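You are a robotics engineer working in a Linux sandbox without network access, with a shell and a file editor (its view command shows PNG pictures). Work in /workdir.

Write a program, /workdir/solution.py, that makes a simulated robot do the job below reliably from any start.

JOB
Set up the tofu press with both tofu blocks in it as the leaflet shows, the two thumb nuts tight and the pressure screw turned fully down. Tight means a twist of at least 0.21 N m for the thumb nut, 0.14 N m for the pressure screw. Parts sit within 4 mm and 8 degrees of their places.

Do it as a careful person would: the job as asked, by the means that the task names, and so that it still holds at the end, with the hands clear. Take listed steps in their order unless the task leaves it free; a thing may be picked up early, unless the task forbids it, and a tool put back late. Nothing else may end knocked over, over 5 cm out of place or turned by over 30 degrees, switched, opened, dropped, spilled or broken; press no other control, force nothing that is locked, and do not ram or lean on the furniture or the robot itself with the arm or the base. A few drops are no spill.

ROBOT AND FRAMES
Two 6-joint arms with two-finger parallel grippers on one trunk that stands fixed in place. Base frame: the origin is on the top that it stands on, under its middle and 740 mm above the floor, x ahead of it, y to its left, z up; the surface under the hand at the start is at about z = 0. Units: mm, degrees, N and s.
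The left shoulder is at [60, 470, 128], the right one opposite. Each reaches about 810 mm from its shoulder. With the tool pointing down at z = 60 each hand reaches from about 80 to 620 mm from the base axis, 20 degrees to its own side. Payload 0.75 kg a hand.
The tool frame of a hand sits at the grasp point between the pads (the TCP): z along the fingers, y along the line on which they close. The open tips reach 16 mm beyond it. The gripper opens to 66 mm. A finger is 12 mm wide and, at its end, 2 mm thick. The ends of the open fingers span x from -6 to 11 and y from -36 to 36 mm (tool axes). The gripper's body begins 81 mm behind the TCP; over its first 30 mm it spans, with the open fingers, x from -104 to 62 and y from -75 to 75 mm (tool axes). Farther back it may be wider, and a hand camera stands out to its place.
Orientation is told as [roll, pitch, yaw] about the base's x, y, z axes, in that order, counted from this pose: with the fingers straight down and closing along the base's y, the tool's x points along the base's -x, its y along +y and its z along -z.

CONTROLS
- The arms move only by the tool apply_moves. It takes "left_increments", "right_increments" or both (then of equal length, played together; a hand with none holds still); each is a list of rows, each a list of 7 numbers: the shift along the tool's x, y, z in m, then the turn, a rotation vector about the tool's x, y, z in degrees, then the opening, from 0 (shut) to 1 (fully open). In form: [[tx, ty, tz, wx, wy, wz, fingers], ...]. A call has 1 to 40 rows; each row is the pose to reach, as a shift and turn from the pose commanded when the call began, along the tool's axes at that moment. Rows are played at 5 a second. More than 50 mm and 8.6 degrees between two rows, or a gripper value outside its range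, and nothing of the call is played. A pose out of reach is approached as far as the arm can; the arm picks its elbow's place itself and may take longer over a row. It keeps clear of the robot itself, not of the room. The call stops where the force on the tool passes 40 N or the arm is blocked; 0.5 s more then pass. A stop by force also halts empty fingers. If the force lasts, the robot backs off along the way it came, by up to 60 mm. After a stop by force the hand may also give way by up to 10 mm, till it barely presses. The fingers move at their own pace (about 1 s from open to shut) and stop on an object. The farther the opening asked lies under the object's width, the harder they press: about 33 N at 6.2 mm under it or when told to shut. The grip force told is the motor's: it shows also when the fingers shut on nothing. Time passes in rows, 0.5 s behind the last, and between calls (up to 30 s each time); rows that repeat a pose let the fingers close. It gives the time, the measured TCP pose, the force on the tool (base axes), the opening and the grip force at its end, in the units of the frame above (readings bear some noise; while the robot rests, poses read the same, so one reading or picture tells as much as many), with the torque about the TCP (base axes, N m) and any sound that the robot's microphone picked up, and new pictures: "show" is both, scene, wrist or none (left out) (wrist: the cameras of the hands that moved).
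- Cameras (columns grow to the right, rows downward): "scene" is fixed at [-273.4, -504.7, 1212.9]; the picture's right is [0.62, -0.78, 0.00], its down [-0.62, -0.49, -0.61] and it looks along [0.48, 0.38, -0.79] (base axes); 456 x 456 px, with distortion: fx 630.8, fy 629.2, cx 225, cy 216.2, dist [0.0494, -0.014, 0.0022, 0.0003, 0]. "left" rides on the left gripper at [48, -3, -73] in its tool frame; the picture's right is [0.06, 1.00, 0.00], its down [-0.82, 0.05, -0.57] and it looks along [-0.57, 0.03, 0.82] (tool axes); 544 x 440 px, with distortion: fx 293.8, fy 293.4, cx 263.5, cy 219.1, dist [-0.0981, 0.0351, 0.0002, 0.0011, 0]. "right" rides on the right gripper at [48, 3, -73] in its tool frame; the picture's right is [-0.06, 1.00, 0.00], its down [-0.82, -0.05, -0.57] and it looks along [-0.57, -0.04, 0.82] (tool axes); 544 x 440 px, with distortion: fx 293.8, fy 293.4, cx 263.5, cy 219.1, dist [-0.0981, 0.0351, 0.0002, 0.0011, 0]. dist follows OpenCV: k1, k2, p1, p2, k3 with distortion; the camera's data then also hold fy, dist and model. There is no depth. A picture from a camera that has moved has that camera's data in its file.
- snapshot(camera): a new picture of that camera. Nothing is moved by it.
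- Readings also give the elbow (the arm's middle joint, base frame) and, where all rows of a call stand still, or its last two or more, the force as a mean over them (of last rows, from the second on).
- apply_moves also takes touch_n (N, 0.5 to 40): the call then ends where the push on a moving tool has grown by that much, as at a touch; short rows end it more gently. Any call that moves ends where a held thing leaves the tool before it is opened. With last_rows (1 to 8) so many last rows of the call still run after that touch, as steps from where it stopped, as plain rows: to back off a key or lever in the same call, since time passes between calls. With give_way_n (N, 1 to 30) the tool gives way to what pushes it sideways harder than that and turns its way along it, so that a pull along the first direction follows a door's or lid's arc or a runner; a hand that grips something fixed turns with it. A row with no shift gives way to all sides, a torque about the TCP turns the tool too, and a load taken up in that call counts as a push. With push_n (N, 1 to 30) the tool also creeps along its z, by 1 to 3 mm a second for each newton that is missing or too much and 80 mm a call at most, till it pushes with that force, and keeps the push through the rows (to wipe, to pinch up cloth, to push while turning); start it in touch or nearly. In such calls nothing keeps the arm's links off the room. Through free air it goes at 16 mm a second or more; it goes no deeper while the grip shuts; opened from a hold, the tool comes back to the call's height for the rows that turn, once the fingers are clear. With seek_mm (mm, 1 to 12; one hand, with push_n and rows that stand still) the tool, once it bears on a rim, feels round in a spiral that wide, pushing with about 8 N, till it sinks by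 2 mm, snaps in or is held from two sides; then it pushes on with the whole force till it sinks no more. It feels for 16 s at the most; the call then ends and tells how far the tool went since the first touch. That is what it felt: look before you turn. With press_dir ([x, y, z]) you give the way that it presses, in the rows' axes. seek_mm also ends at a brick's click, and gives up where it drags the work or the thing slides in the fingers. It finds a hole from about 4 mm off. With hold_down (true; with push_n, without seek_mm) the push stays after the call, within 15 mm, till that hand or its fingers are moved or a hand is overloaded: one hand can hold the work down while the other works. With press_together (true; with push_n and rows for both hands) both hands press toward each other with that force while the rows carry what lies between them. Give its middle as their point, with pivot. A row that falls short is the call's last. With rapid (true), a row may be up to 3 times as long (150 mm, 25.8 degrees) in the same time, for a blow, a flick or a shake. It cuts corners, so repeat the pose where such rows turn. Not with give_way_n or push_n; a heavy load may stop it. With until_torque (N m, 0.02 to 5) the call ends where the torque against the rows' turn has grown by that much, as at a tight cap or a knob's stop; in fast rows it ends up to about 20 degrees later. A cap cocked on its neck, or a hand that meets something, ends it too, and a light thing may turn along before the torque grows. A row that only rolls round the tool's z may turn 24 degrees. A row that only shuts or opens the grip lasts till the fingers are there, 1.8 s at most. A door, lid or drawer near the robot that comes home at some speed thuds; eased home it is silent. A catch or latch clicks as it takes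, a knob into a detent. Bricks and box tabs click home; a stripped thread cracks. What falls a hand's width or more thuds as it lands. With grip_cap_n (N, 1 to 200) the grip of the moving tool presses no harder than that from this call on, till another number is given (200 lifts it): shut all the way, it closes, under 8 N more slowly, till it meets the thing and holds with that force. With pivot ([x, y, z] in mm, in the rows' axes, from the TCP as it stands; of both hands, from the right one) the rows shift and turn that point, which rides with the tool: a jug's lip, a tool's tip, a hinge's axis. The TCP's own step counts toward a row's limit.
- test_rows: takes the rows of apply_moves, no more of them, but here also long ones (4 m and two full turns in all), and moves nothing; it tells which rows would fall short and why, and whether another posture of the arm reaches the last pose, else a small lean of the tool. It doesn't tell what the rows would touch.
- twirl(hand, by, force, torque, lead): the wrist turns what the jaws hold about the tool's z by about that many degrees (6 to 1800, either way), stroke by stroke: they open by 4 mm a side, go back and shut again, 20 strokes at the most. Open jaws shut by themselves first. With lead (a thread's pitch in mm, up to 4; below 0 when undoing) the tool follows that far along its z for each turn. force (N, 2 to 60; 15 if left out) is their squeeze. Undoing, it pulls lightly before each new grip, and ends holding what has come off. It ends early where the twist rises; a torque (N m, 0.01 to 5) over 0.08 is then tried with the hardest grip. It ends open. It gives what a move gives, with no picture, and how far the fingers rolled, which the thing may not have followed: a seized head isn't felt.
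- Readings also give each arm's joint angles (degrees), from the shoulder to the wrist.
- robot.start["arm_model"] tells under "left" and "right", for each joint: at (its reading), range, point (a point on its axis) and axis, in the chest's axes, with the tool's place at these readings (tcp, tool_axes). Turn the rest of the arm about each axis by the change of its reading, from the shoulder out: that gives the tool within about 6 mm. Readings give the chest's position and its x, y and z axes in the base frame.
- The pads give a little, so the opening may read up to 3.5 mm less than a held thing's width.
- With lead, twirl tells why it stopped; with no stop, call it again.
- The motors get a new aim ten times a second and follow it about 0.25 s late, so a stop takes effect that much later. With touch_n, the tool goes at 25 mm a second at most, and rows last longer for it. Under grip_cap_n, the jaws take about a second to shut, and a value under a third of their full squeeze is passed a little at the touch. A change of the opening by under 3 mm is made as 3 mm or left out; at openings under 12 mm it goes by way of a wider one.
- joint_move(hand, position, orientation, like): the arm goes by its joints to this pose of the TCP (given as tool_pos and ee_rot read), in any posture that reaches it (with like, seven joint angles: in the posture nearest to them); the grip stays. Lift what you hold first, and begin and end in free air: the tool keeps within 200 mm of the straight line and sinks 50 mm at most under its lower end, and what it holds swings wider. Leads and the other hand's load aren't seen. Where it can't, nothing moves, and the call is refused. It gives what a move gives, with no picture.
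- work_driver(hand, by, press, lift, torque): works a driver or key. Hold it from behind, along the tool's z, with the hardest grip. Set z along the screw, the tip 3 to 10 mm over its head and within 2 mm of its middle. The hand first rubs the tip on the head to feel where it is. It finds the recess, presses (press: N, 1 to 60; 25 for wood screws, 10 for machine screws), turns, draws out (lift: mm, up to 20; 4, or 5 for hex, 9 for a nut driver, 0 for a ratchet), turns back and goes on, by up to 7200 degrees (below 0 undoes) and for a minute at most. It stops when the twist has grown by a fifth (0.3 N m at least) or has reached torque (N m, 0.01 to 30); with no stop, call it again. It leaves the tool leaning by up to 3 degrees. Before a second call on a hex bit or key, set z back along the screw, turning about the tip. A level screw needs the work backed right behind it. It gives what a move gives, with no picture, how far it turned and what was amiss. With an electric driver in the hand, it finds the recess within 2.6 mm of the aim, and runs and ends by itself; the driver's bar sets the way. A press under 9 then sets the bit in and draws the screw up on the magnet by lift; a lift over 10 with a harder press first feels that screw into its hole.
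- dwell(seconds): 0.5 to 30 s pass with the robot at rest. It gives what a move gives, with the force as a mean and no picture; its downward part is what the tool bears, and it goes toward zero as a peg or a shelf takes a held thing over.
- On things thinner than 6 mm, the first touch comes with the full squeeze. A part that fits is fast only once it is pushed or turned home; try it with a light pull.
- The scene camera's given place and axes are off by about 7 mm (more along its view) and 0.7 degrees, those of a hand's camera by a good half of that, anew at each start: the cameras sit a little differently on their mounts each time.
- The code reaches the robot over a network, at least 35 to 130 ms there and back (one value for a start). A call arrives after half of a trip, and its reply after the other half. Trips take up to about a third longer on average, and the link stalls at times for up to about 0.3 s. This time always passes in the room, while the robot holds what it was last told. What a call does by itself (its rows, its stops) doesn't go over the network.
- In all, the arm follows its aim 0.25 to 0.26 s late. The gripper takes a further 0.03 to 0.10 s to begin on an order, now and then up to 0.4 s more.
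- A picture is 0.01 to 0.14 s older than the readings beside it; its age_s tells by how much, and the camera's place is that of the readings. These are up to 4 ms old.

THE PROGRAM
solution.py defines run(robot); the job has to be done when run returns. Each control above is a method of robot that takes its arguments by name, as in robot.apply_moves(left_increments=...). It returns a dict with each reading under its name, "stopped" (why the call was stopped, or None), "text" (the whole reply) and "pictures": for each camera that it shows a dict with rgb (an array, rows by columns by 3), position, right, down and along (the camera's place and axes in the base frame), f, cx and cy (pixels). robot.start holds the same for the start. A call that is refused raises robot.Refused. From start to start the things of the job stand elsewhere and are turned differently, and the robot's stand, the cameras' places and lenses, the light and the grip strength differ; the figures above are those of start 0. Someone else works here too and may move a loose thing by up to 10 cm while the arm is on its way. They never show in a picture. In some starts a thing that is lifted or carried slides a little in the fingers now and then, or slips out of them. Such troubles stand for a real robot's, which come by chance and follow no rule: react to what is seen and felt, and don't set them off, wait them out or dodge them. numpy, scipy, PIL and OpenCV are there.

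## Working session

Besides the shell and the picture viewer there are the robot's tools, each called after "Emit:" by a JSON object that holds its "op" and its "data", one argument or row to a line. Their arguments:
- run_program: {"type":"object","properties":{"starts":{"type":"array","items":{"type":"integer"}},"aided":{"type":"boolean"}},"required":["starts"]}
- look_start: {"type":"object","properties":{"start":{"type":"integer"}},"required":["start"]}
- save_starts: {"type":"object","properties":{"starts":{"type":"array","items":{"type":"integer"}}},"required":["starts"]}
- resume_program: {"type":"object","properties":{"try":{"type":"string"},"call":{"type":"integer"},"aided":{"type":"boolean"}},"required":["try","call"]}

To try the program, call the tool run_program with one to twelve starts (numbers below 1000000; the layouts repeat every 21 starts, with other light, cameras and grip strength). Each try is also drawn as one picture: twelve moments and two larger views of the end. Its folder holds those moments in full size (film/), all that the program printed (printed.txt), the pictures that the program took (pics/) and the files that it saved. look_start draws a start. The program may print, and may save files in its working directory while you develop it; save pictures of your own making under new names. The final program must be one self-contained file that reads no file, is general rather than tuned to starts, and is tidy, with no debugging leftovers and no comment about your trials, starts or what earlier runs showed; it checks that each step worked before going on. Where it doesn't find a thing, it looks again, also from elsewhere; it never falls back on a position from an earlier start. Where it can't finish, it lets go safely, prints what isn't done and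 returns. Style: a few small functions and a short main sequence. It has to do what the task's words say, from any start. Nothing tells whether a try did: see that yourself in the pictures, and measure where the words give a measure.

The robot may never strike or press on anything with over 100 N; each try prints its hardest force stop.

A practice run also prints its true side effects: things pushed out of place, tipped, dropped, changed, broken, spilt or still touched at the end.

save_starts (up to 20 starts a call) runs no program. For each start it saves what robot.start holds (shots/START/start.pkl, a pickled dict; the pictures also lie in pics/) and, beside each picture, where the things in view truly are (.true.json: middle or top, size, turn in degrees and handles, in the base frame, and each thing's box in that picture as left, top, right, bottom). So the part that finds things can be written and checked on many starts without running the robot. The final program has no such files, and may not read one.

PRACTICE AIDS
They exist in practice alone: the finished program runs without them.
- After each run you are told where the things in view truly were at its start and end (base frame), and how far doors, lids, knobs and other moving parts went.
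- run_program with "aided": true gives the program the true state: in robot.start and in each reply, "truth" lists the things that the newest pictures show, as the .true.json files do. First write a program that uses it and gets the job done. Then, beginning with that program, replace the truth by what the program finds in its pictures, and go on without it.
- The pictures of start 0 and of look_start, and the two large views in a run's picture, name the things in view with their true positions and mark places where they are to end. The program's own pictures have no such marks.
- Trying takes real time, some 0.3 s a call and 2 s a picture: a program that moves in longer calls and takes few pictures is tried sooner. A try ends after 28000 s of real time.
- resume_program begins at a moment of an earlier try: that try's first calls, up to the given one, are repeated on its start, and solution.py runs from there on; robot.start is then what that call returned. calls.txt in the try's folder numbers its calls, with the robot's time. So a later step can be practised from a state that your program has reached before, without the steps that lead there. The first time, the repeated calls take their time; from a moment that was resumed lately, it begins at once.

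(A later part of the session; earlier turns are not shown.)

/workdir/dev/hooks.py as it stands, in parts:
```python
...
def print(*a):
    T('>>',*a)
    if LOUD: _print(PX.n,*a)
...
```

Emit:
{"op": "resume_program", "data": {
  "try": "076_start5001",
  "call": 852,
  "aided": true
}}

```text
start 5001: the program ran to its end; ended at 1237 s after 2 calls; force stops 0; side effects: none; picture: runs/077_start5001/film.png
truly, at the start (base frame, mm): tofu press base middle [328.0, 19.0, 71.0], turned 115.0 degrees; drip pan middle [268.0, 310.0, 14.0], turned 89.0 degrees; tofu mold middle [374.0, 310.0, 35.0], turned -90.0 degrees; tofu block middle [469.0, 355.0, 24.0], turned -90.0 degrees; tofu block middle [438.0, 216.0, 24.0], turned -90.0 degrees; pressing plate middle [258.0, -286.0, 19.0], turned -93.0 degrees; cross bar middle [327.0, -290.0, 12.0], turned -93.0 degrees; nylon washer middle [429.0, -225.0, 15.0], turned -93.0 degrees; nylon washer middle [426.0, -285.0, 15.0], turned -93.0 degrees; thumb nut middle [497.0, -213.0, 12.0], turned 131.0 degrees; thumb nut middle [483.0, -382.0, 12.0], turned -6.0 degrees; pressure screw middle [517.0, -275.0, 20.0], turned -176.0 degrees; beige prep tray middle [360.0, -291.0, 15.0], turned -93.0 degrees; blue prep tray middle [366.0, 300.0, 6.0], turned -90.0 degrees; tofu press leaflet middle [648.0, -23.0, 133.0], turned -90.0 degrees
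truly, at the end (base frame, mm): tofu press base middle [236.0, -26.0, 71.0], turned 171.0 degrees; drip pan middle [236.0, -26.0, 32.0], turned 170.0 degrees; tofu mold middle [237.0, -26.0, 57.0], turned -9.0 degrees; tofu block middle [211.0, -21.0, 54.0], turned -9.0 degrees; tofu block middle [262.0, -29.0, 54.0], turned 170.0 degrees; pressing plate middle [237.0, -25.0, 89.0], turned -9.0 degrees; cross bar middle [237.0, -26.0, 120.0], turned 171.0 degrees; nylon washer middle [327.0, -41.0, 130.0], turned -11.0 degrees; thumb nut middle [327.0, -41.0, 140.0], turned 128.0 degrees; thumb nut middle [146.0, -11.0, 140.0], turned 47.0 degrees; pressure screw middle [237.0, -26.0, 133.0], turned -77.0 degrees; napkin middle [322.0, 514.0, 17.0], its own corners [[263.0, 577.0, 1.0], [244.0, 437.0, 1.0], [401.0, 448.0, 1.0], [384.0, 594.0, 1.0]], 25% lying open; blue prep tray middle [366.0, 300.0, 6.0], turned -90.0 degrees; beige prep tray middle [361.0, -291.0, 15.0], turned -93.0 degrees; bamboo peg middle [159.0, 775.0, 52.0], turned -90.0 degrees; bamboo peg middle [115.0, 775.0, 52.0], turned -90.0 degrees
{'name': 'nylon washer', 'centre': [146.0, -11.0, 130.0], 'size': [24.0, 24.0, 4.0], 'yaw': -28.0, 'tilt': 0, 'foot_top_z': [128.0, 132.0]}
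{'name': 'nylon washer', 'centre': [327.0, -41.0, 130.0], 'size': [24.0, 24.0, 4.0], 'yaw': -11.0, 'tilt': 0, 'foot_top_z': [128.0, 132.0]}
{'name': 'thumb nut', 'centre': [327.0, -41.0, 140.0], 'size': [30.0, 30.0, 16.0], 'yaw': 128.0, 'tilt': 0, 'foot_top_z': [132.0, 148.0]}
{'name': 'thumb nut', 'centre': [146.0, -11.0, 140.0], 'size': [30.0, 30.0, 16.0], 'yaw': 47.0, 'tilt': 0, 'foot_top_z': [132.0, 148.0]}
{'name': 'pressure screw', 'centre': [237.0, -26.0, 133.0], 'size': [40.0, 40.0, 57.0], 'yaw': -77.0, 'tilt': 0, 'foot_top_z': [105.0, 162.0]}
```

```bash
cd /workdir; cp dev/final_v4.py solution.py; cmp solution.py runs/076_start5001/solution.py && echo restored
```

```text
restored
```

Emit:
{"op": "run_program", "data": {
  "starts": [5013,5014,5015,5016,5017,5018,5019,5020,5021]
}}

```text
start 5013: the program ran to its end; ended at 1238 s after 845 calls; force stops 0; side effects: none; picture: runs/078_start5013/film.png
truly, at the start (base frame, mm): tofu press base middle [312.0, 59.0, 71.0], turned -17.0 degrees; drip pan middle [221.0, 310.0, 14.0], turned -90.0 degrees; tofu mold middle [337.0, 274.0, 35.0], turned 89.0 degrees; tofu block middle [419.0, 355.0, 24.0], turned -90.0 degrees; tofu block middle [419.0, 265.0, 24.0], turned -90.0 degrees; pressing plate middle [213.0, -300.0, 19.0], turned -90.0 degrees; cross bar middle [283.0, -300.0, 12.0], turned -90.0 degrees; nylon washer middle [381.0, -230.0, 15.0], turned -90.0 degrees; nylon washer middle [381.0, -290.0, 15.0], turned -90.0 degrees; thumb nut middle [445.0, -211.0, 12.0], turned -116.0 degrees; thumb nut middle [442.0, -383.0, 12.0], turned 92.0 degrees; beige prep tray middle [316.0, -300.0, 15.0], turned -90.0 degrees; blue prep tray middle [316.0, 300.0, 6.0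], turned -90.0 degrees; tofu press leaflet middle [586.0, 0.0, 133.0], turned -90.0 degrees; napkin middle [272.0, 514.0, 17.0], its own corners [[213.0, 577.0, 1.0], [194.0, 437.0, 1.0], [351.0, 448.0, 1.0], [334.0, 594.0, 1.0]], 25% lying open
truly, at the end (base frame, mm): tofu press base middle [239.0, -20.0, 71.0], turned -6.0 degrees; drip pan middle [239.0, -21.0, 32.0], turned -6.0 degrees; tofu mold middle [240.0, -20.0, 57.0], turned 174.0 degrees; tofu block middle [214.0, -18.0, 54.0], turned -6.0 degrees; tofu block middle [266.0, -22.0, 54.0], turned 173.0 degrees; pressing plate middle [241.0, -20.0, 89.0], turned -6.0 degrees; cross bar middle [240.0, -19.0, 120.0], turned 174.0 degrees; nylon washer middle [331.0, -31.0, 130.0], turned -14.0 degrees; thumb nut middle [148.0, -10.0, 140.0], turned -131.0 degrees; thumb nut middle [331.0, -30.0, 140.0], turned 152.0 degrees; pressure screw middle [240.0, -19.0, 133.0], turned -145.0 degrees; napkin middle [272.0, 514.0, 17.0], its own corners [[213.0, 577.0, 1.0], [194.0, 437.0, 1.0], [351.0, 448.0, 1.0], [334.0, 594.0, 1.0]], 25% lying open; blue prep tray middle [316.0, 300.0, 6.0], turned -90.0 degrees; beige prep tray middle [316.0, -300.0, 15.0], turned -90.0 degrees; bamboo peg middle [197.0, 775.0, 52.0], turned -90.0 degrees; bamboo peg middle [153.0, 775.0, 52.0], turned -90.0 degrees
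The thumb nut is down and has borne 0.34 N m.
The thumb nut is down and has borne 0.36 N m.
The pressure screw is down and has borne 0.49 N m.
The tofu press is set up.

start 5014: the program ran to its end; ended at 1353 s after 881 calls; force stops 0; side effects: none; picture: runs/078_start5014/film.png
truly, at the start (base frame, mm): tofu press base middle [324.0, 73.0, 71.0], turned -172.0 degrees; drip pan middle [264.0, 332.0, 14.0], turned -91.0 degrees; tofu mold middle [367.0, 330.0, 35.0], turned -91.0 degrees; tofu block middle [462.0, 373.0, 24.0], turned -91.0 degrees; tofu block middle [461.0, 283.0, 24.0], turned -91.0 degrees; pressing plate middle [263.0, -250.0, 19.0], turned -90.0 degrees; cross bar middle [333.0, -250.0, 12.0], turned -90.0 degrees; nylon washer middle [431.0, -180.0, 15.0], turned -90.0 degrees; nylon washer middle [431.0, -240.0, 15.0], turned -90.0 degrees; thumb nut middle [484.0, -180.0, 12.0], turned -90.0 degrees; thumb nut middle [236.0, -153.0, 12.0], turned -98.0 degrees; pressure screw middle [457.0, -379.0, 24.0], turned -96.0 degrees; beige prep tray middle [366.0, -250.0, 15.0], turned -90.0 degrees; blue prep tray middle [358.0, 320.0, 6.0], turned -91.0 degrees; tofu press leaflet middle [642.0, 64.0, 133.0], turned -89.0 degrees; napkin middle [322.0, 564.0, 17.0], its own corners [[263.0, 627.0, 1.0], [244.0, 487.0, 1.0], [401.0, 498.0, 1.0], [384.0, 644.0, 1.0]], 25% lying open
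truly, at the end (base frame, mm): tofu press base middle [247.0, -19.0, 71.0], turned 175.0 degrees; drip pan middle [247.0, -19.0, 32.0], turned -5.0 degrees; tofu mold middle [247.0, -19.0, 57.0], turned -5.0 degrees; tofu block middle [272.0, -22.0, 54.0], turned 175.0 degrees; tofu block middle [220.0, -16.0, 54.0], turned -5.0 degrees; pressing plate middle [247.0, -19.0, 89.0], turned -5.0 degrees; cross bar middle [247.0, -19.0, 120.0], turned 175.0 degrees; thumb nut middle [339.0, -27.0, 140.0], turned 179.0 degrees; thumb nut middle [155.0, -11.0, 140.0], turned -34.0 degrees; pressure screw middle [247.0, -19.0, 133.0], turned -165.0 degrees; napkin middle [322.0, 564.0, 17.0], its own corners [[263.0, 627.0, 1.0], [244.0, 487.0, 1.0], [401.0, 498.0, 1.0], [384.0, 644.0, 1.0]], 25% lying open; blue prep tray middle [358.0, 320.0, 6.0], turned -91.0 degrees; beige prep tray middle [366.0, -250.0, 15.0], turned -90.0 degrees
pressing plate: the pressing plate is no longer there
The thumb nut is down and has borne 0.36 N m.
The thumb nut is down and has borne 0.34 N m.
The pressure screw is down and has borne 0.58 N m.
The tofu press is set up.

start 5015: the program ran to its end; ended at 1250 s after 855 calls; force stops 0; side effects: none; picture: runs/078_start5015/film.png
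truly, at the start (base frame, mm): tofu press base middle [349.0, 15.0, 71.0], turned -136.0 degrees; drip pan middle [252.0, 301.0, 14.0], turned -88.0 degrees; tofu mold middle [355.0, 305.0, 35.0], turned -88.0 degrees; tofu block middle [452.0, 315.0, 24.0], turned 168.0 degrees; tofu block middle [446.0, 227.0, 24.0], turned -28.0 degrees; pressing plate middle [261.0, -291.0, 19.0], turned -92.0 degrees; cross bar middle [331.0, -293.0, 12.0], turned -92.0 degrees; nylon washer middle [432.0, -227.0, 15.0], turned -92.0 degrees; nylon washer middle [429.0, -286.0, 15.0], turned -92.0 degrees; thumb nut middle [490.0, -206.0, 12.0], turned -11.0 degrees; thumb nut middle [482.0, -288.0, 12.0], turned -92.0 degrees; pressure screw middle [495.0, -349.0, 24.0], turned -20.0 degrees; beige prep tray middle [364.0, -294.0, 15.0], turned -92.0 degrees; tofu press leaflet middle [636.0, 0.0, 133.0], turned -90.0 degrees; blue prep tray middle [348.0, 295.0, 6.0], turned -88.0 degrees
truly, at the end (base frame, mm): tofu press base middle [241.0, -28.0, 71.0], turned 177.0 degrees; drip pan middle [240.0, -29.0, 32.0], turned -4.0 degrees; tofu mold middle [241.0, -29.0, 57.0], turned -3.0 degrees; tofu block middle [216.0, -26.0, 54.0], turned 176.0 degrees; tofu block middle [267.0, -30.0, 54.0], turned 177.0 degrees; pressing plate middle [242.0, -28.0, 89.0], turned -3.0 degrees; cross bar middle [241.0, -28.0, 120.0], turned 177.0 degrees; nylon washer middle [150.0, -22.0, 130.0], turned -28.0 degrees; thumb nut middle [333.0, -34.0, 140.0], turned -121.0 degrees; thumb nut middle [149.0, -23.0, 140.0], turned 30.0 degrees; pressure screw middle [241.0, -28.0, 133.0], turned -65.0 degrees; napkin middle [322.0, 514.0, 17.0], its own corners [[263.0, 577.0, 1.0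], [244.0, 437.0, 1.0], [401.0, 448.0, 1.0], [384.0, 594.0, 1.0]], 25% lying open; blue prep tray middle [348.0, 295.0, 6.0], turned -88.0 degrees; beige prep tray middle [364.0, -294.0, 15.0], turned -92.0 degrees
The thumb nut is down and has borne 0.35 N m.
The thumb nut is down and has borne 0.36 N m.
The pressure screw is down and has borne 0.46 N m.
The tofu press is set up.

start 5016: the program ran to its end; ended at 1269 s after 900 calls; force stops 0; side effects: none; picture: runs/078_start5016/film.png
truly, at the start (base frame, mm): tofu press base middle [295.0, 59.0, 71.0], turned 158.0 degrees; drip pan middle [247.0, 314.0, 14.0], turned -90.0 degrees; tofu mold middle [350.0, 314.0, 35.0], turned -90.0 degrees; tofu block middle [448.0, 309.0, 24.0], turned 80.0 degrees; tofu block middle [440.0, 234.0, 24.0], turned -87.0 degrees; pressing plate middle [258.0, -300.0, 19.0], turned -92.0 degrees; cross bar middle [328.0, -303.0, 12.0], turned -92.0 degrees; nylon washer middle [428.0, -236.0, 15.0], turned -92.0 degrees; nylon washer middle [426.0, -296.0, 15.0], turned -92.0 degrees; thumb nut middle [379.0, -206.0, 12.0], turned -17.0 degrees; thumb nut middle [495.0, -395.0, 12.0], turned -29.0 degrees; pressure screw middle [474.0, -316.0, 24.0], turned -122.0 degrees; blue prep tray middle [342.0, 304.0, 6.0], turned -90.0 degrees; beige prep tray middle [361.0, -304.0, 15.0], turned -92.0 degrees; tofu press leaflet middle [642.0, 17.0, 133.0], turned -89.0 degrees; napkin middle [322.0, 514.0, 17.0], its own corners [[263.0, 577.0, 1.0], [244.0, 437.0, 1.0], [401.0, 448.0, 1.0], [384.0, 594.0, 1.0]], 25% lying open
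truly, at the end (base frame, mm): tofu press base middle [237.0, -25.0, 71.0], turned 174.0 degrees; drip pan middle [237.0, -25.0, 32.0], turned -5.0 degrees; tofu mold middle [237.0, -25.0, 57.0], turned -6.0 degrees; tofu block middle [262.0, -27.0, 54.0], turned -6.0 degrees; tofu block middle [211.0, -23.0, 54.0], turned -6.0 degrees; pressing plate middle [238.0, -24.0, 89.0], turned -6.0 degrees; cross bar middle [238.0, -25.0, 120.0], turned 174.0 degrees; thumb nut middle [329.0, -34.0, 140.0], turned 41.0 degrees; thumb nut middle [145.0, -16.0, 140.0], turned 26.0 degrees; pressure screw middle [238.0, -25.0, 133.0], turned -147.0 degrees; napkin middle [322.0, 514.0, 17.0], its own corners [[263.0, 577.0, 1.0], [244.0, 437.0, 1.0], [401.0, 448.0, 1.0], [384.0, 594.0, 1.0]], 25% lying open; blue prep tray middle [342.0, 304.0, 6.0], turned -90.0 degrees; beige prep tray middle [361.0, -304.0, 15.0], turned -92.0 degrees; bamboo peg middle [247.0, 775.0, 52.0], turned -90.0 degrees; bamboo peg middle [203.0, 775.0, 52.0], turned -90.0 degrees; bamboo peg middle [159.0, 775.0, 52.0], turned -90.0 degrees
The thumb nut is down and has borne 0.36 N m.
The thumb nut is down and has borne 0.41 N m.
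The pressure screw is down and has borne 0.48 N m.
The tofu press is set up.

start 5017: the program ran to its end; ended at 1292 s after 863 calls; force stops 0; side effects: none; picture: runs/078_start5017/film.png
truly, at the start (base frame, mm): tofu press base middle [334.0, -3.0, 71.0], turned -89.0 degrees; drip pan middle [249.0, 301.0, 14.0], turned -91.0 degrees; tofu mold middle [352.0, 299.0, 35.0], turned -91.0 degrees; tofu block middle [466.0, 351.0, 24.0], turned 163.0 degrees; tofu block middle [446.0, 238.0, 24.0], turned -88.0 degrees; pressing plate middle [253.0, -248.0, 19.0], turned -82.0 degrees; cross bar middle [335.0, -300.0, 12.0], turned -90.0 degrees; nylon washer middle [433.0, -230.0, 15.0], turned -90.0 degrees; nylon washer middle [433.0, -290.0, 15.0], turned -90.0 degrees; thumb nut middle [486.0, -230.0, 12.0], turned -90.0 degrees; thumb nut middle [389.0, -265.0, 12.0], turned 68.0 degrees; pressure screw middle [283.0, -367.0, 24.0], turned 89.0 degrees; beige prep tray middle [368.0, -300.0, 15.0], turned -90.0 degrees; blue prep tray middle [344.0, 289.0, 6.0], turned -91.0 degrees; tofu press leaflet middle [644.0, 30.0, 133.0], turned -88.0 degrees; napkin middle [322.0, 514.0, 17.0], its own corners [[263.0, 577.0, 1.0], [244.0, 437.0, 1.0], [401.0, 448.0, 1.0], [384.0, 594.0, 1.0]], 25% lying open
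truly, at the end (base frame, mm): tofu press base middle [249.0, -22.0, 71.0], turned -9.0 degrees; drip pan middle [249.0, -22.0, 32.0], turned -9.0 degrees; tofu mold middle [250.0, -22.0, 57.0], turned -9.0 degrees; tofu block middle [224.0, -18.0, 54.0], turned 171.0 degrees; tofu block middle [276.0, -26.0, 54.0], turned 171.0 degrees; pressing plate middle [250.0, -22.0, 89.0], turned -9.0 degrees; cross bar middle [249.0, -21.0, 120.0], turned 171.0 degrees; thumb nut middle [158.0, -7.0, 140.0], turned -135.0 degrees; thumb nut middle [340.0, -37.0, 140.0], turned 126.0 degrees; pressure screw middle [249.0, -21.0, 133.0], turned -135.0 degrees; napkin middle [322.0, 514.0, 17.0], its own corners [[263.0, 577.0, 1.0], [244.0, 437.0, 1.0], [401.0, 448.0, 1.0], [384.0, 594.0, 1.0]], 25% lying open; blue prep tray middle [344.0, 289.0, 6.0], turned -91.0 degrees; beige prep tray middle [368.0, -300.0, 15.0], turned -90.0 degrees; chopstick cup middle [336.0, 798.0, 50.0], turned -90.0 degrees
first tofu block: the tofu block is no longer there
The thumb nut is down and has borne 0.37 N m.
The thumb nut is down and has borne 0.39 N m.
The pressure screw is down and has borne 0.68 N m.
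The tofu press is set up.

start 5018: the program ran to its end; ended at 1389 s after 904 calls; force stops 0; side effects: none; picture: runs/078_start5018/film.png
truly, at the start (base frame, mm): tofu press base middle [300.0, 28.0, 71.0], turned 106.0 degrees; drip pan middle [271.0, 310.0, 14.0], turned -90.0 degrees; tofu mold middle [374.0, 310.0, 35.0], turned -90.0 degrees; tofu block middle [455.0, 339.0, 24.0], turned 23.0 degrees; tofu block middle [469.0, 265.0, 24.0], turned -90.0 degrees; pressing plate middle [256.0, -295.0, 19.0], turned -93.0 degrees; cross bar middle [326.0, -299.0, 12.0], turned -93.0 degrees; nylon washer middle [428.0, -234.0, 15.0], turned -93.0 degrees; nylon washer middle [425.0, -294.0, 15.0], turned -93.0 degrees; thumb nut middle [237.0, -200.0, 12.0], turned 33.0 degrees; thumb nut middle [236.0, -395.0, 12.0], turned 126.0 degrees; pressure screw middle [386.0, -393.0, 24.0], turned -52.0 degrees; beige prep tray middle [359.0, -301.0, 15.0], turned -93.0 degrees; blue prep tray middle [366.0, 300.0, 6.0], turned -90.0 degrees; tofu press leaflet middle [636.0, 0.0, 133.0], turned -90.0 degrees
truly, at the end (base frame, mm): tofu press base middle [236.0, -17.0, 71.0], turned 172.0 degrees; drip pan middle [236.0, -18.0, 32.0], turned -8.0 degrees; tofu mold middle [235.0, -18.0, 57.0], turned -9.0 degrees; tofu block middle [260.0, -21.0, 54.0], turned -9.0 degrees; tofu block middle [209.0, -14.0, 54.0], turned -9.0 degrees; pressing plate middle [236.0, -18.0, 89.0], turned -9.0 degrees; cross bar middle [236.0, -17.0, 120.0], turned 171.0 degrees; thumb nut middle [327.0, -31.0, 140.0], turned 66.0 degrees; thumb nut middle [145.0, -4.0, 140.0], turned 180.0 degrees; pressure screw middle [236.0, -17.0, 133.0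], turned -128.0 degrees; napkin middle [322.0, 514.0, 17.0], its own corners [[263.0, 577.0, 1.0], [244.0, 437.0, 1.0], [401.0, 448.0, 1.0], [384.0, 594.0, 1.0]], 25% lying open; blue prep tray middle [366.0, 300.0, 6.0], turned -90.0 degrees; beige prep tray middle [359.0, -301.0, 15.0], turned -93.0 degrees
The thumb nut is down and has borne 0.38 N m.
The thumb nut is down and has borne 0.36 N m.
The pressure screw is down and has borne 0.46 N m.
The tofu press is set up.

start 5019: the program ran to its end; ended at 1279 s after 907 calls; force stops 0; side effects: none; picture: runs/078_start5019/film.png
truly, at the start (base frame, mm): tofu press base middle [290.0, 47.0, 71.0], turned -14.0 degrees; drip pan middle [257.0, 359.0, 14.0], turned 81.0 degrees; tofu mold middle [366.0, 327.0, 35.0], turned -90.0 degrees; tofu block middle [461.0, 372.0, 24.0], turned -90.0 degrees; tofu block middle [471.0, 295.0, 24.0], turned -139.0 degrees; pressing plate middle [263.0, -250.0, 19.0], turned -90.0 degrees; cross bar middle [333.0, -250.0, 12.0], turned -90.0 degrees; nylon washer middle [431.0, -180.0, 15.0], turned -90.0 degrees; nylon washer middle [431.0, -240.0, 15.0], turned -90.0 degrees; thumb nut middle [497.0, -170.0, 12.0], turned 57.0 degrees; thumb nut middle [385.0, -218.0, 12.0], turned 11.0 degrees; pressure screw middle [513.0, -337.0, 24.0], turned 29.0 degrees; beige prep tray middle [366.0, -250.0, 15.0], turned -90.0 degrees; blue prep tray middle [358.0, 317.0, 6.0], turned -90.0 degrees; tofu press leaflet middle [641.0, -15.0, 133.0], turned -91.0 degrees
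truly, at the end (base frame, mm): tofu press base middle [242.0, -21.0, 71.0], turned -9.0 degrees; drip pan middle [242.0, -21.0, 32.0], turned -8.0 degrees; tofu mold middle [243.0, -22.0, 57.0], turned -9.0 degrees; tofu block middle [269.0, -24.0, 54.0], turned 172.0 degrees; tofu block middle [217.0, -19.0, 54.0], turned -9.0 degrees; pressing plate middle [243.0, -22.0, 89.0], turned -8.0 degrees; cross bar middle [242.0, -20.0, 120.0], turned 171.0 degrees; thumb nut middle [333.0, -35.0, 140.0], turned -45.0 degrees; thumb nut middle [151.0, -7.0, 140.0], turned 54.0 degrees; pressure screw middle [242.0, -20.0, 133.0], turned 155.0 degrees; napkin middle [322.0, 564.0, 17.0], its own corners [[263.0, 627.0, 1.0], [244.0, 487.0, 1.0], [401.0, 498.0, 1.0], [384.0, 644.0, 1.0]], 25% lying open; blue prep tray middle [358.0, 317.0, 6.0], turned -90.0 degrees; beige prep tray middle [367.0, -250.0, 15.0], turned -90.0 degrees
mold: the mold is no longer there
The thumb nut is down and has borne 0.39 N m.
The thumb nut is down and has borne 0.36 N m.
The pressure screw is down and has borne 0.46 N m.
The tofu press is set up.

start 5020: the program ran to its end; ended at 1203 s after 838 calls; force stops 0; side effects: none; picture: runs/078_start5020/film.png
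truly, at the start (base frame, mm): tofu press base middle [340.0, 75.0, 71.0], turned -12.0 degrees; drip pan middle [263.0, 399.0, 14.0], turned -94.0 degrees; tofu mold middle [366.0, 416.0, 35.0], turned -94.0 degrees; tofu block middle [355.0, 303.0, 24.0], turned 139.0 degrees; tofu block middle [458.0, 341.0, 24.0], turned -94.0 degrees; pressing plate middle [250.0, -147.0, 19.0], turned -78.0 degrees; cross bar middle [326.0, -201.0, 12.0], turned -89.0 degrees; nylon washer middle [423.0, -129.0, 15.0], turned -89.0 degrees; nylon washer middle [424.0, -189.0, 15.0], turned -89.0 degrees; thumb nut middle [377.0, -181.0, 12.0], turned 116.0 degrees; thumb nut middle [275.0, -237.0, 12.0], turned 100.0 degrees; pressure screw middle [386.0, -313.0, 24.0], turned -99.0 degrees; beige prep tray middle [359.0, -200.0, 15.0], turned -89.0 degrees; blue prep tray middle [358.0, 383.0, 6.0], turned -94.0 degrees; tofu press leaflet middle [643.0, 184.0, 133.0], turned -88.0 degrees
truly, at the end (base frame, mm): tofu press base middle [239.0, -23.0, 71.0], turned -6.0 degrees; drip pan middle [239.0, -23.0, 32.0], turned 174.0 degrees; tofu mold middle [240.0, -23.0, 57.0], turned -7.0 degrees; tofu block middle [265.0, -26.0, 54.0], turned -7.0 degrees; tofu block middle [215.0, -20.0, 54.0], turned -7.0 degrees; pressing plate middle [240.0, -23.0, 89.0], turned -6.0 degrees; cross bar middle [240.0, -22.0, 120.0], turned 174.0 degrees; thumb nut middle [331.0, -33.0, 140.0], turned 142.0 degrees; thumb nut middle [148.0, -13.0, 140.0], turned 143.0 degrees; pressure screw middle [240.0, -22.0, 133.0], turned -110.0 degrees; blue prep tray middle [358.0, 383.0, 6.0], turned -94.0 degrees; napkin middle [322.0, 614.0, 17.0], its own corners [[263.0, 677.0, 1.0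], [244.0, 537.0, 1.0], [401.0, 548.0, 1.0], [384.0, 694.0, 1.0]], 25% lying open; beige prep tray middle [359.0, -220.0, 15.0], turned -88.0 degrees
The thumb nut is down and has borne 0.34 N m.
second nut: the thumb nut is no longer there
The thumb nut is down and has borne 0.39 N m.
The pressure screw is down and has borne 0.70 N m.
The tofu press is set up.

start 5021: the program ran to its end; ended at 1367 s after 890 calls; force stops 0; side effects: none; picture: runs/078_start5021/film.png
truly, at the start (base frame, mm): tofu press base middle [315.0, -2.0, 71.0], turned -175.0 degrees; drip pan middle [248.0, 300.0, 14.0], turned -82.0 degrees; tofu mold middle [360.0, 274.0, 35.0], turned 103.0 degrees; tofu block middle [419.0, 397.0, 24.0], turned 7.0 degrees; tofu block middle [450.0, 283.0, 24.0], turned -82.0 degrees; pressing plate middle [258.0, -239.0, 19.0], turned -93.0 degrees; cross bar middle [328.0, -243.0, 12.0], turned -93.0 degrees; nylon washer middle [429.0, -178.0, 15.0], turned -93.0 degrees; nylon washer middle [426.0, -237.0, 15.0], turned -93.0 degrees; thumb nut middle [417.0, -348.0, 12.0], turned -172.0 degrees; thumb nut middle [479.0, -240.0, 12.0], turned -93.0 degrees; pressure screw middle [472.0, -305.0, 24.0], turned -136.0 degrees; beige prep tray middle [361.0, -244.0, 15.0], turned -93.0 degrees; blue prep tray middle [343.0, 303.0, 6.0], turned -82.0 degrees; tofu press leaflet middle [650.0, 92.0, 133.0], turned -90.0 degrees
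truly, at the end (base frame, mm): tofu press base middle [246.0, -25.0, 71.0], turned 175.0 degrees; drip pan middle [245.0, -25.0, 32.0], turned -6.0 degrees; tofu mold middle [246.0, -25.0, 57.0], turned 175.0 degrees; tofu block middle [220.0, -22.0, 54.0], turned -6.0 degrees; tofu block middle [272.0, -27.0, 54.0], turned 175.0 degrees; pressing plate middle [245.0, -24.0, 89.0], turned -6.0 degrees; cross bar middle [246.0, -26.0, 120.0], turned 174.0 degrees; nylon washer middle [338.0, -34.0, 130.0], turned -13.0 degrees; nylon washer middle [155.0, -17.0, 130.0], turned -49.0 degrees; thumb nut middle [338.0, -34.0, 140.0], turned -162.0 degrees; thumb nut middle [155.0, -16.0, 140.0], turned -132.0 degrees; pressure screw middle [246.0, -26.0, 133.0], turned -76.0 degrees; napkin middle [322.0, 564.0, 17.0], its own corners [[263.0, 627.0, 1.0], [244.0, 487.0, 1.0], [401.0, 498.0, 1.0], [384.0, 644.0, 1.0]], 25% lying open; blue prep tray middle [343.0, 303.0, 6.0], turned -82.0 degrees; beige prep tray middle [360.0, -245.0, 15.0], turned -93.0 degrees
The thumb nut is down and has borne 0.36 N m.
second nut: the right arm was stopped: stopped in row 5 (right hand): the held thing left the tool; the commanded pose is now the measured one
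The thumb nut is down and has borne 0.42 N m.
The pressure screw is down and has borne 0.47 N m.
The tofu press is set up.
```

```bash
cd /workdir; cmp solution.py runs/078_start5021/solution.py && echo "same as tested"; grep -n "open(\|pickle\|truth\|imwrite\|TODO\|debug" solution.py; grep -n "#" solution.py | grep -v "# ------" | cut -c1-170; head -12 solution.py
python3 - <<'E'
import glob,cv2,numpy as np,re
f=sorted(glob.glob('runs/076_start5005/pics/*_left.png'),key=lambda s:int(re.findall(r'(\d+)_left',s)[0]))
n=[int(re.findall(r'(\d+)_left',s)[0]) for s in f]; print(n)
pick=[p for p,k in zip(f,n) if 128<=k<=185][:15]
im=[]
for p in pick:
    a=cv2.resize(cv2.imread(p),(272,220)); cv2.putText(a,p.split('/')[-1][:3],(4,18),0,.6,(0,255,255),2); im.append(a)
while len(im)%5: im.append(np.zeros_like(im[0]))
cv2.imwrite('/tmp/m5005.png',np.vstack([np.hstack(im[i:i+5]) for i in range(0,len(im),5)]))
E
```

```text
same as tested
164:# A colour is the mean and the spread of log green, log red/green and log blue/green.
205:# A way to lie on the bench: the pose, its turns about the vertical, how uncertain it is, for a dark
206:# thing the diameter of a circle around it that is brighter, and a credit for edges that can't show.
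538:SPAN = 602.  # from shoulder to wrist; a straighter arm doesn't follow its command
819:# Nothing else looks like the base, while many a dark patch looks like the screw.
883:        for part in others:  # one of them may have been taken for the wanted part
914:# Wobble is how far a part may turn as the fingers shut; slack, how it may slide in them later;
915:# room, the least that the hand needs around it; short, how far from the grasp it may be held up;
916:# push, how hard the fingers may come down on it.
1062:# Marks are the parts to steer by, the base first. The seat is a pose on the carrier;
1063:# entry is the height over it at which the rim is met.
1173:        if arm.held.shape is not TOFU:  # down in the mold, its edges can't be told from the other block's
1413:    if part.shape is TOFU and part.pose()[2, 3] < 15:  # from afar, its long side can be taken for its short one
"""Sets up the tofu press: pan, mold, tofu, plate, bar, washers, nuts, screw.

The wrist cameras match the edges of known shapes; one Kalman filter holds the
poses of the parts together with the errors of the arms. Units: mm, degrees, N.
"""
from collections import namedtuple
from copy import copy
from functools import lru_cache, partial
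from itertools import product

import cv2
import numpy as np
[0, 4, 6, 9, 12, 14, 35, 38, 60, 62, 65, 68, 71, 82, 86, 91, 98, 104, 108, 110, 121, 125, 131, 139, 145, 147, 151, 153, 164, 167, 169, 187, 188, 190, 192, 196, 198, 211, 214, 220, 238, 240, 243, 245, 256, 259, 266, 286]
```

View /tmp/m5005.png

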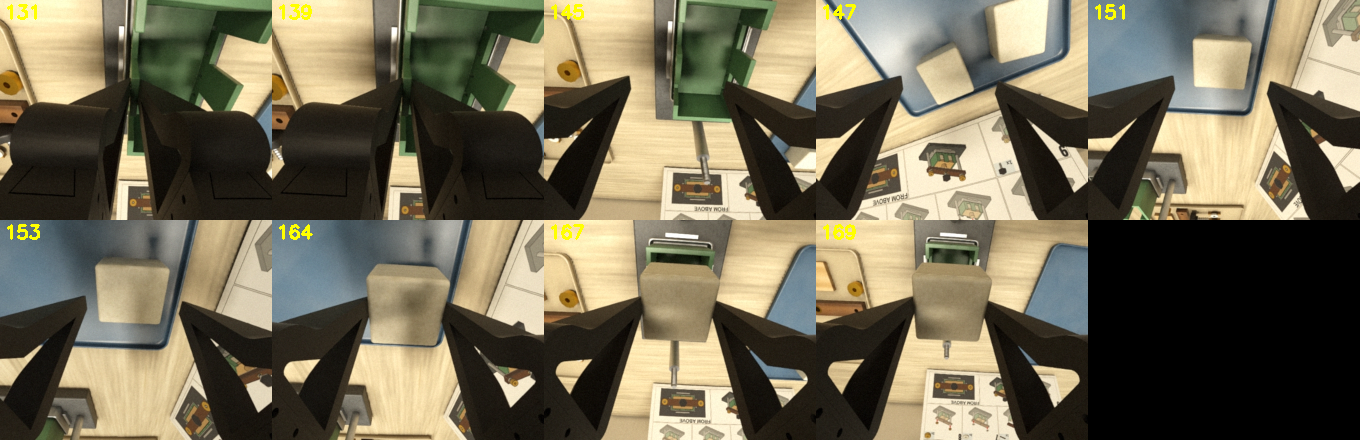

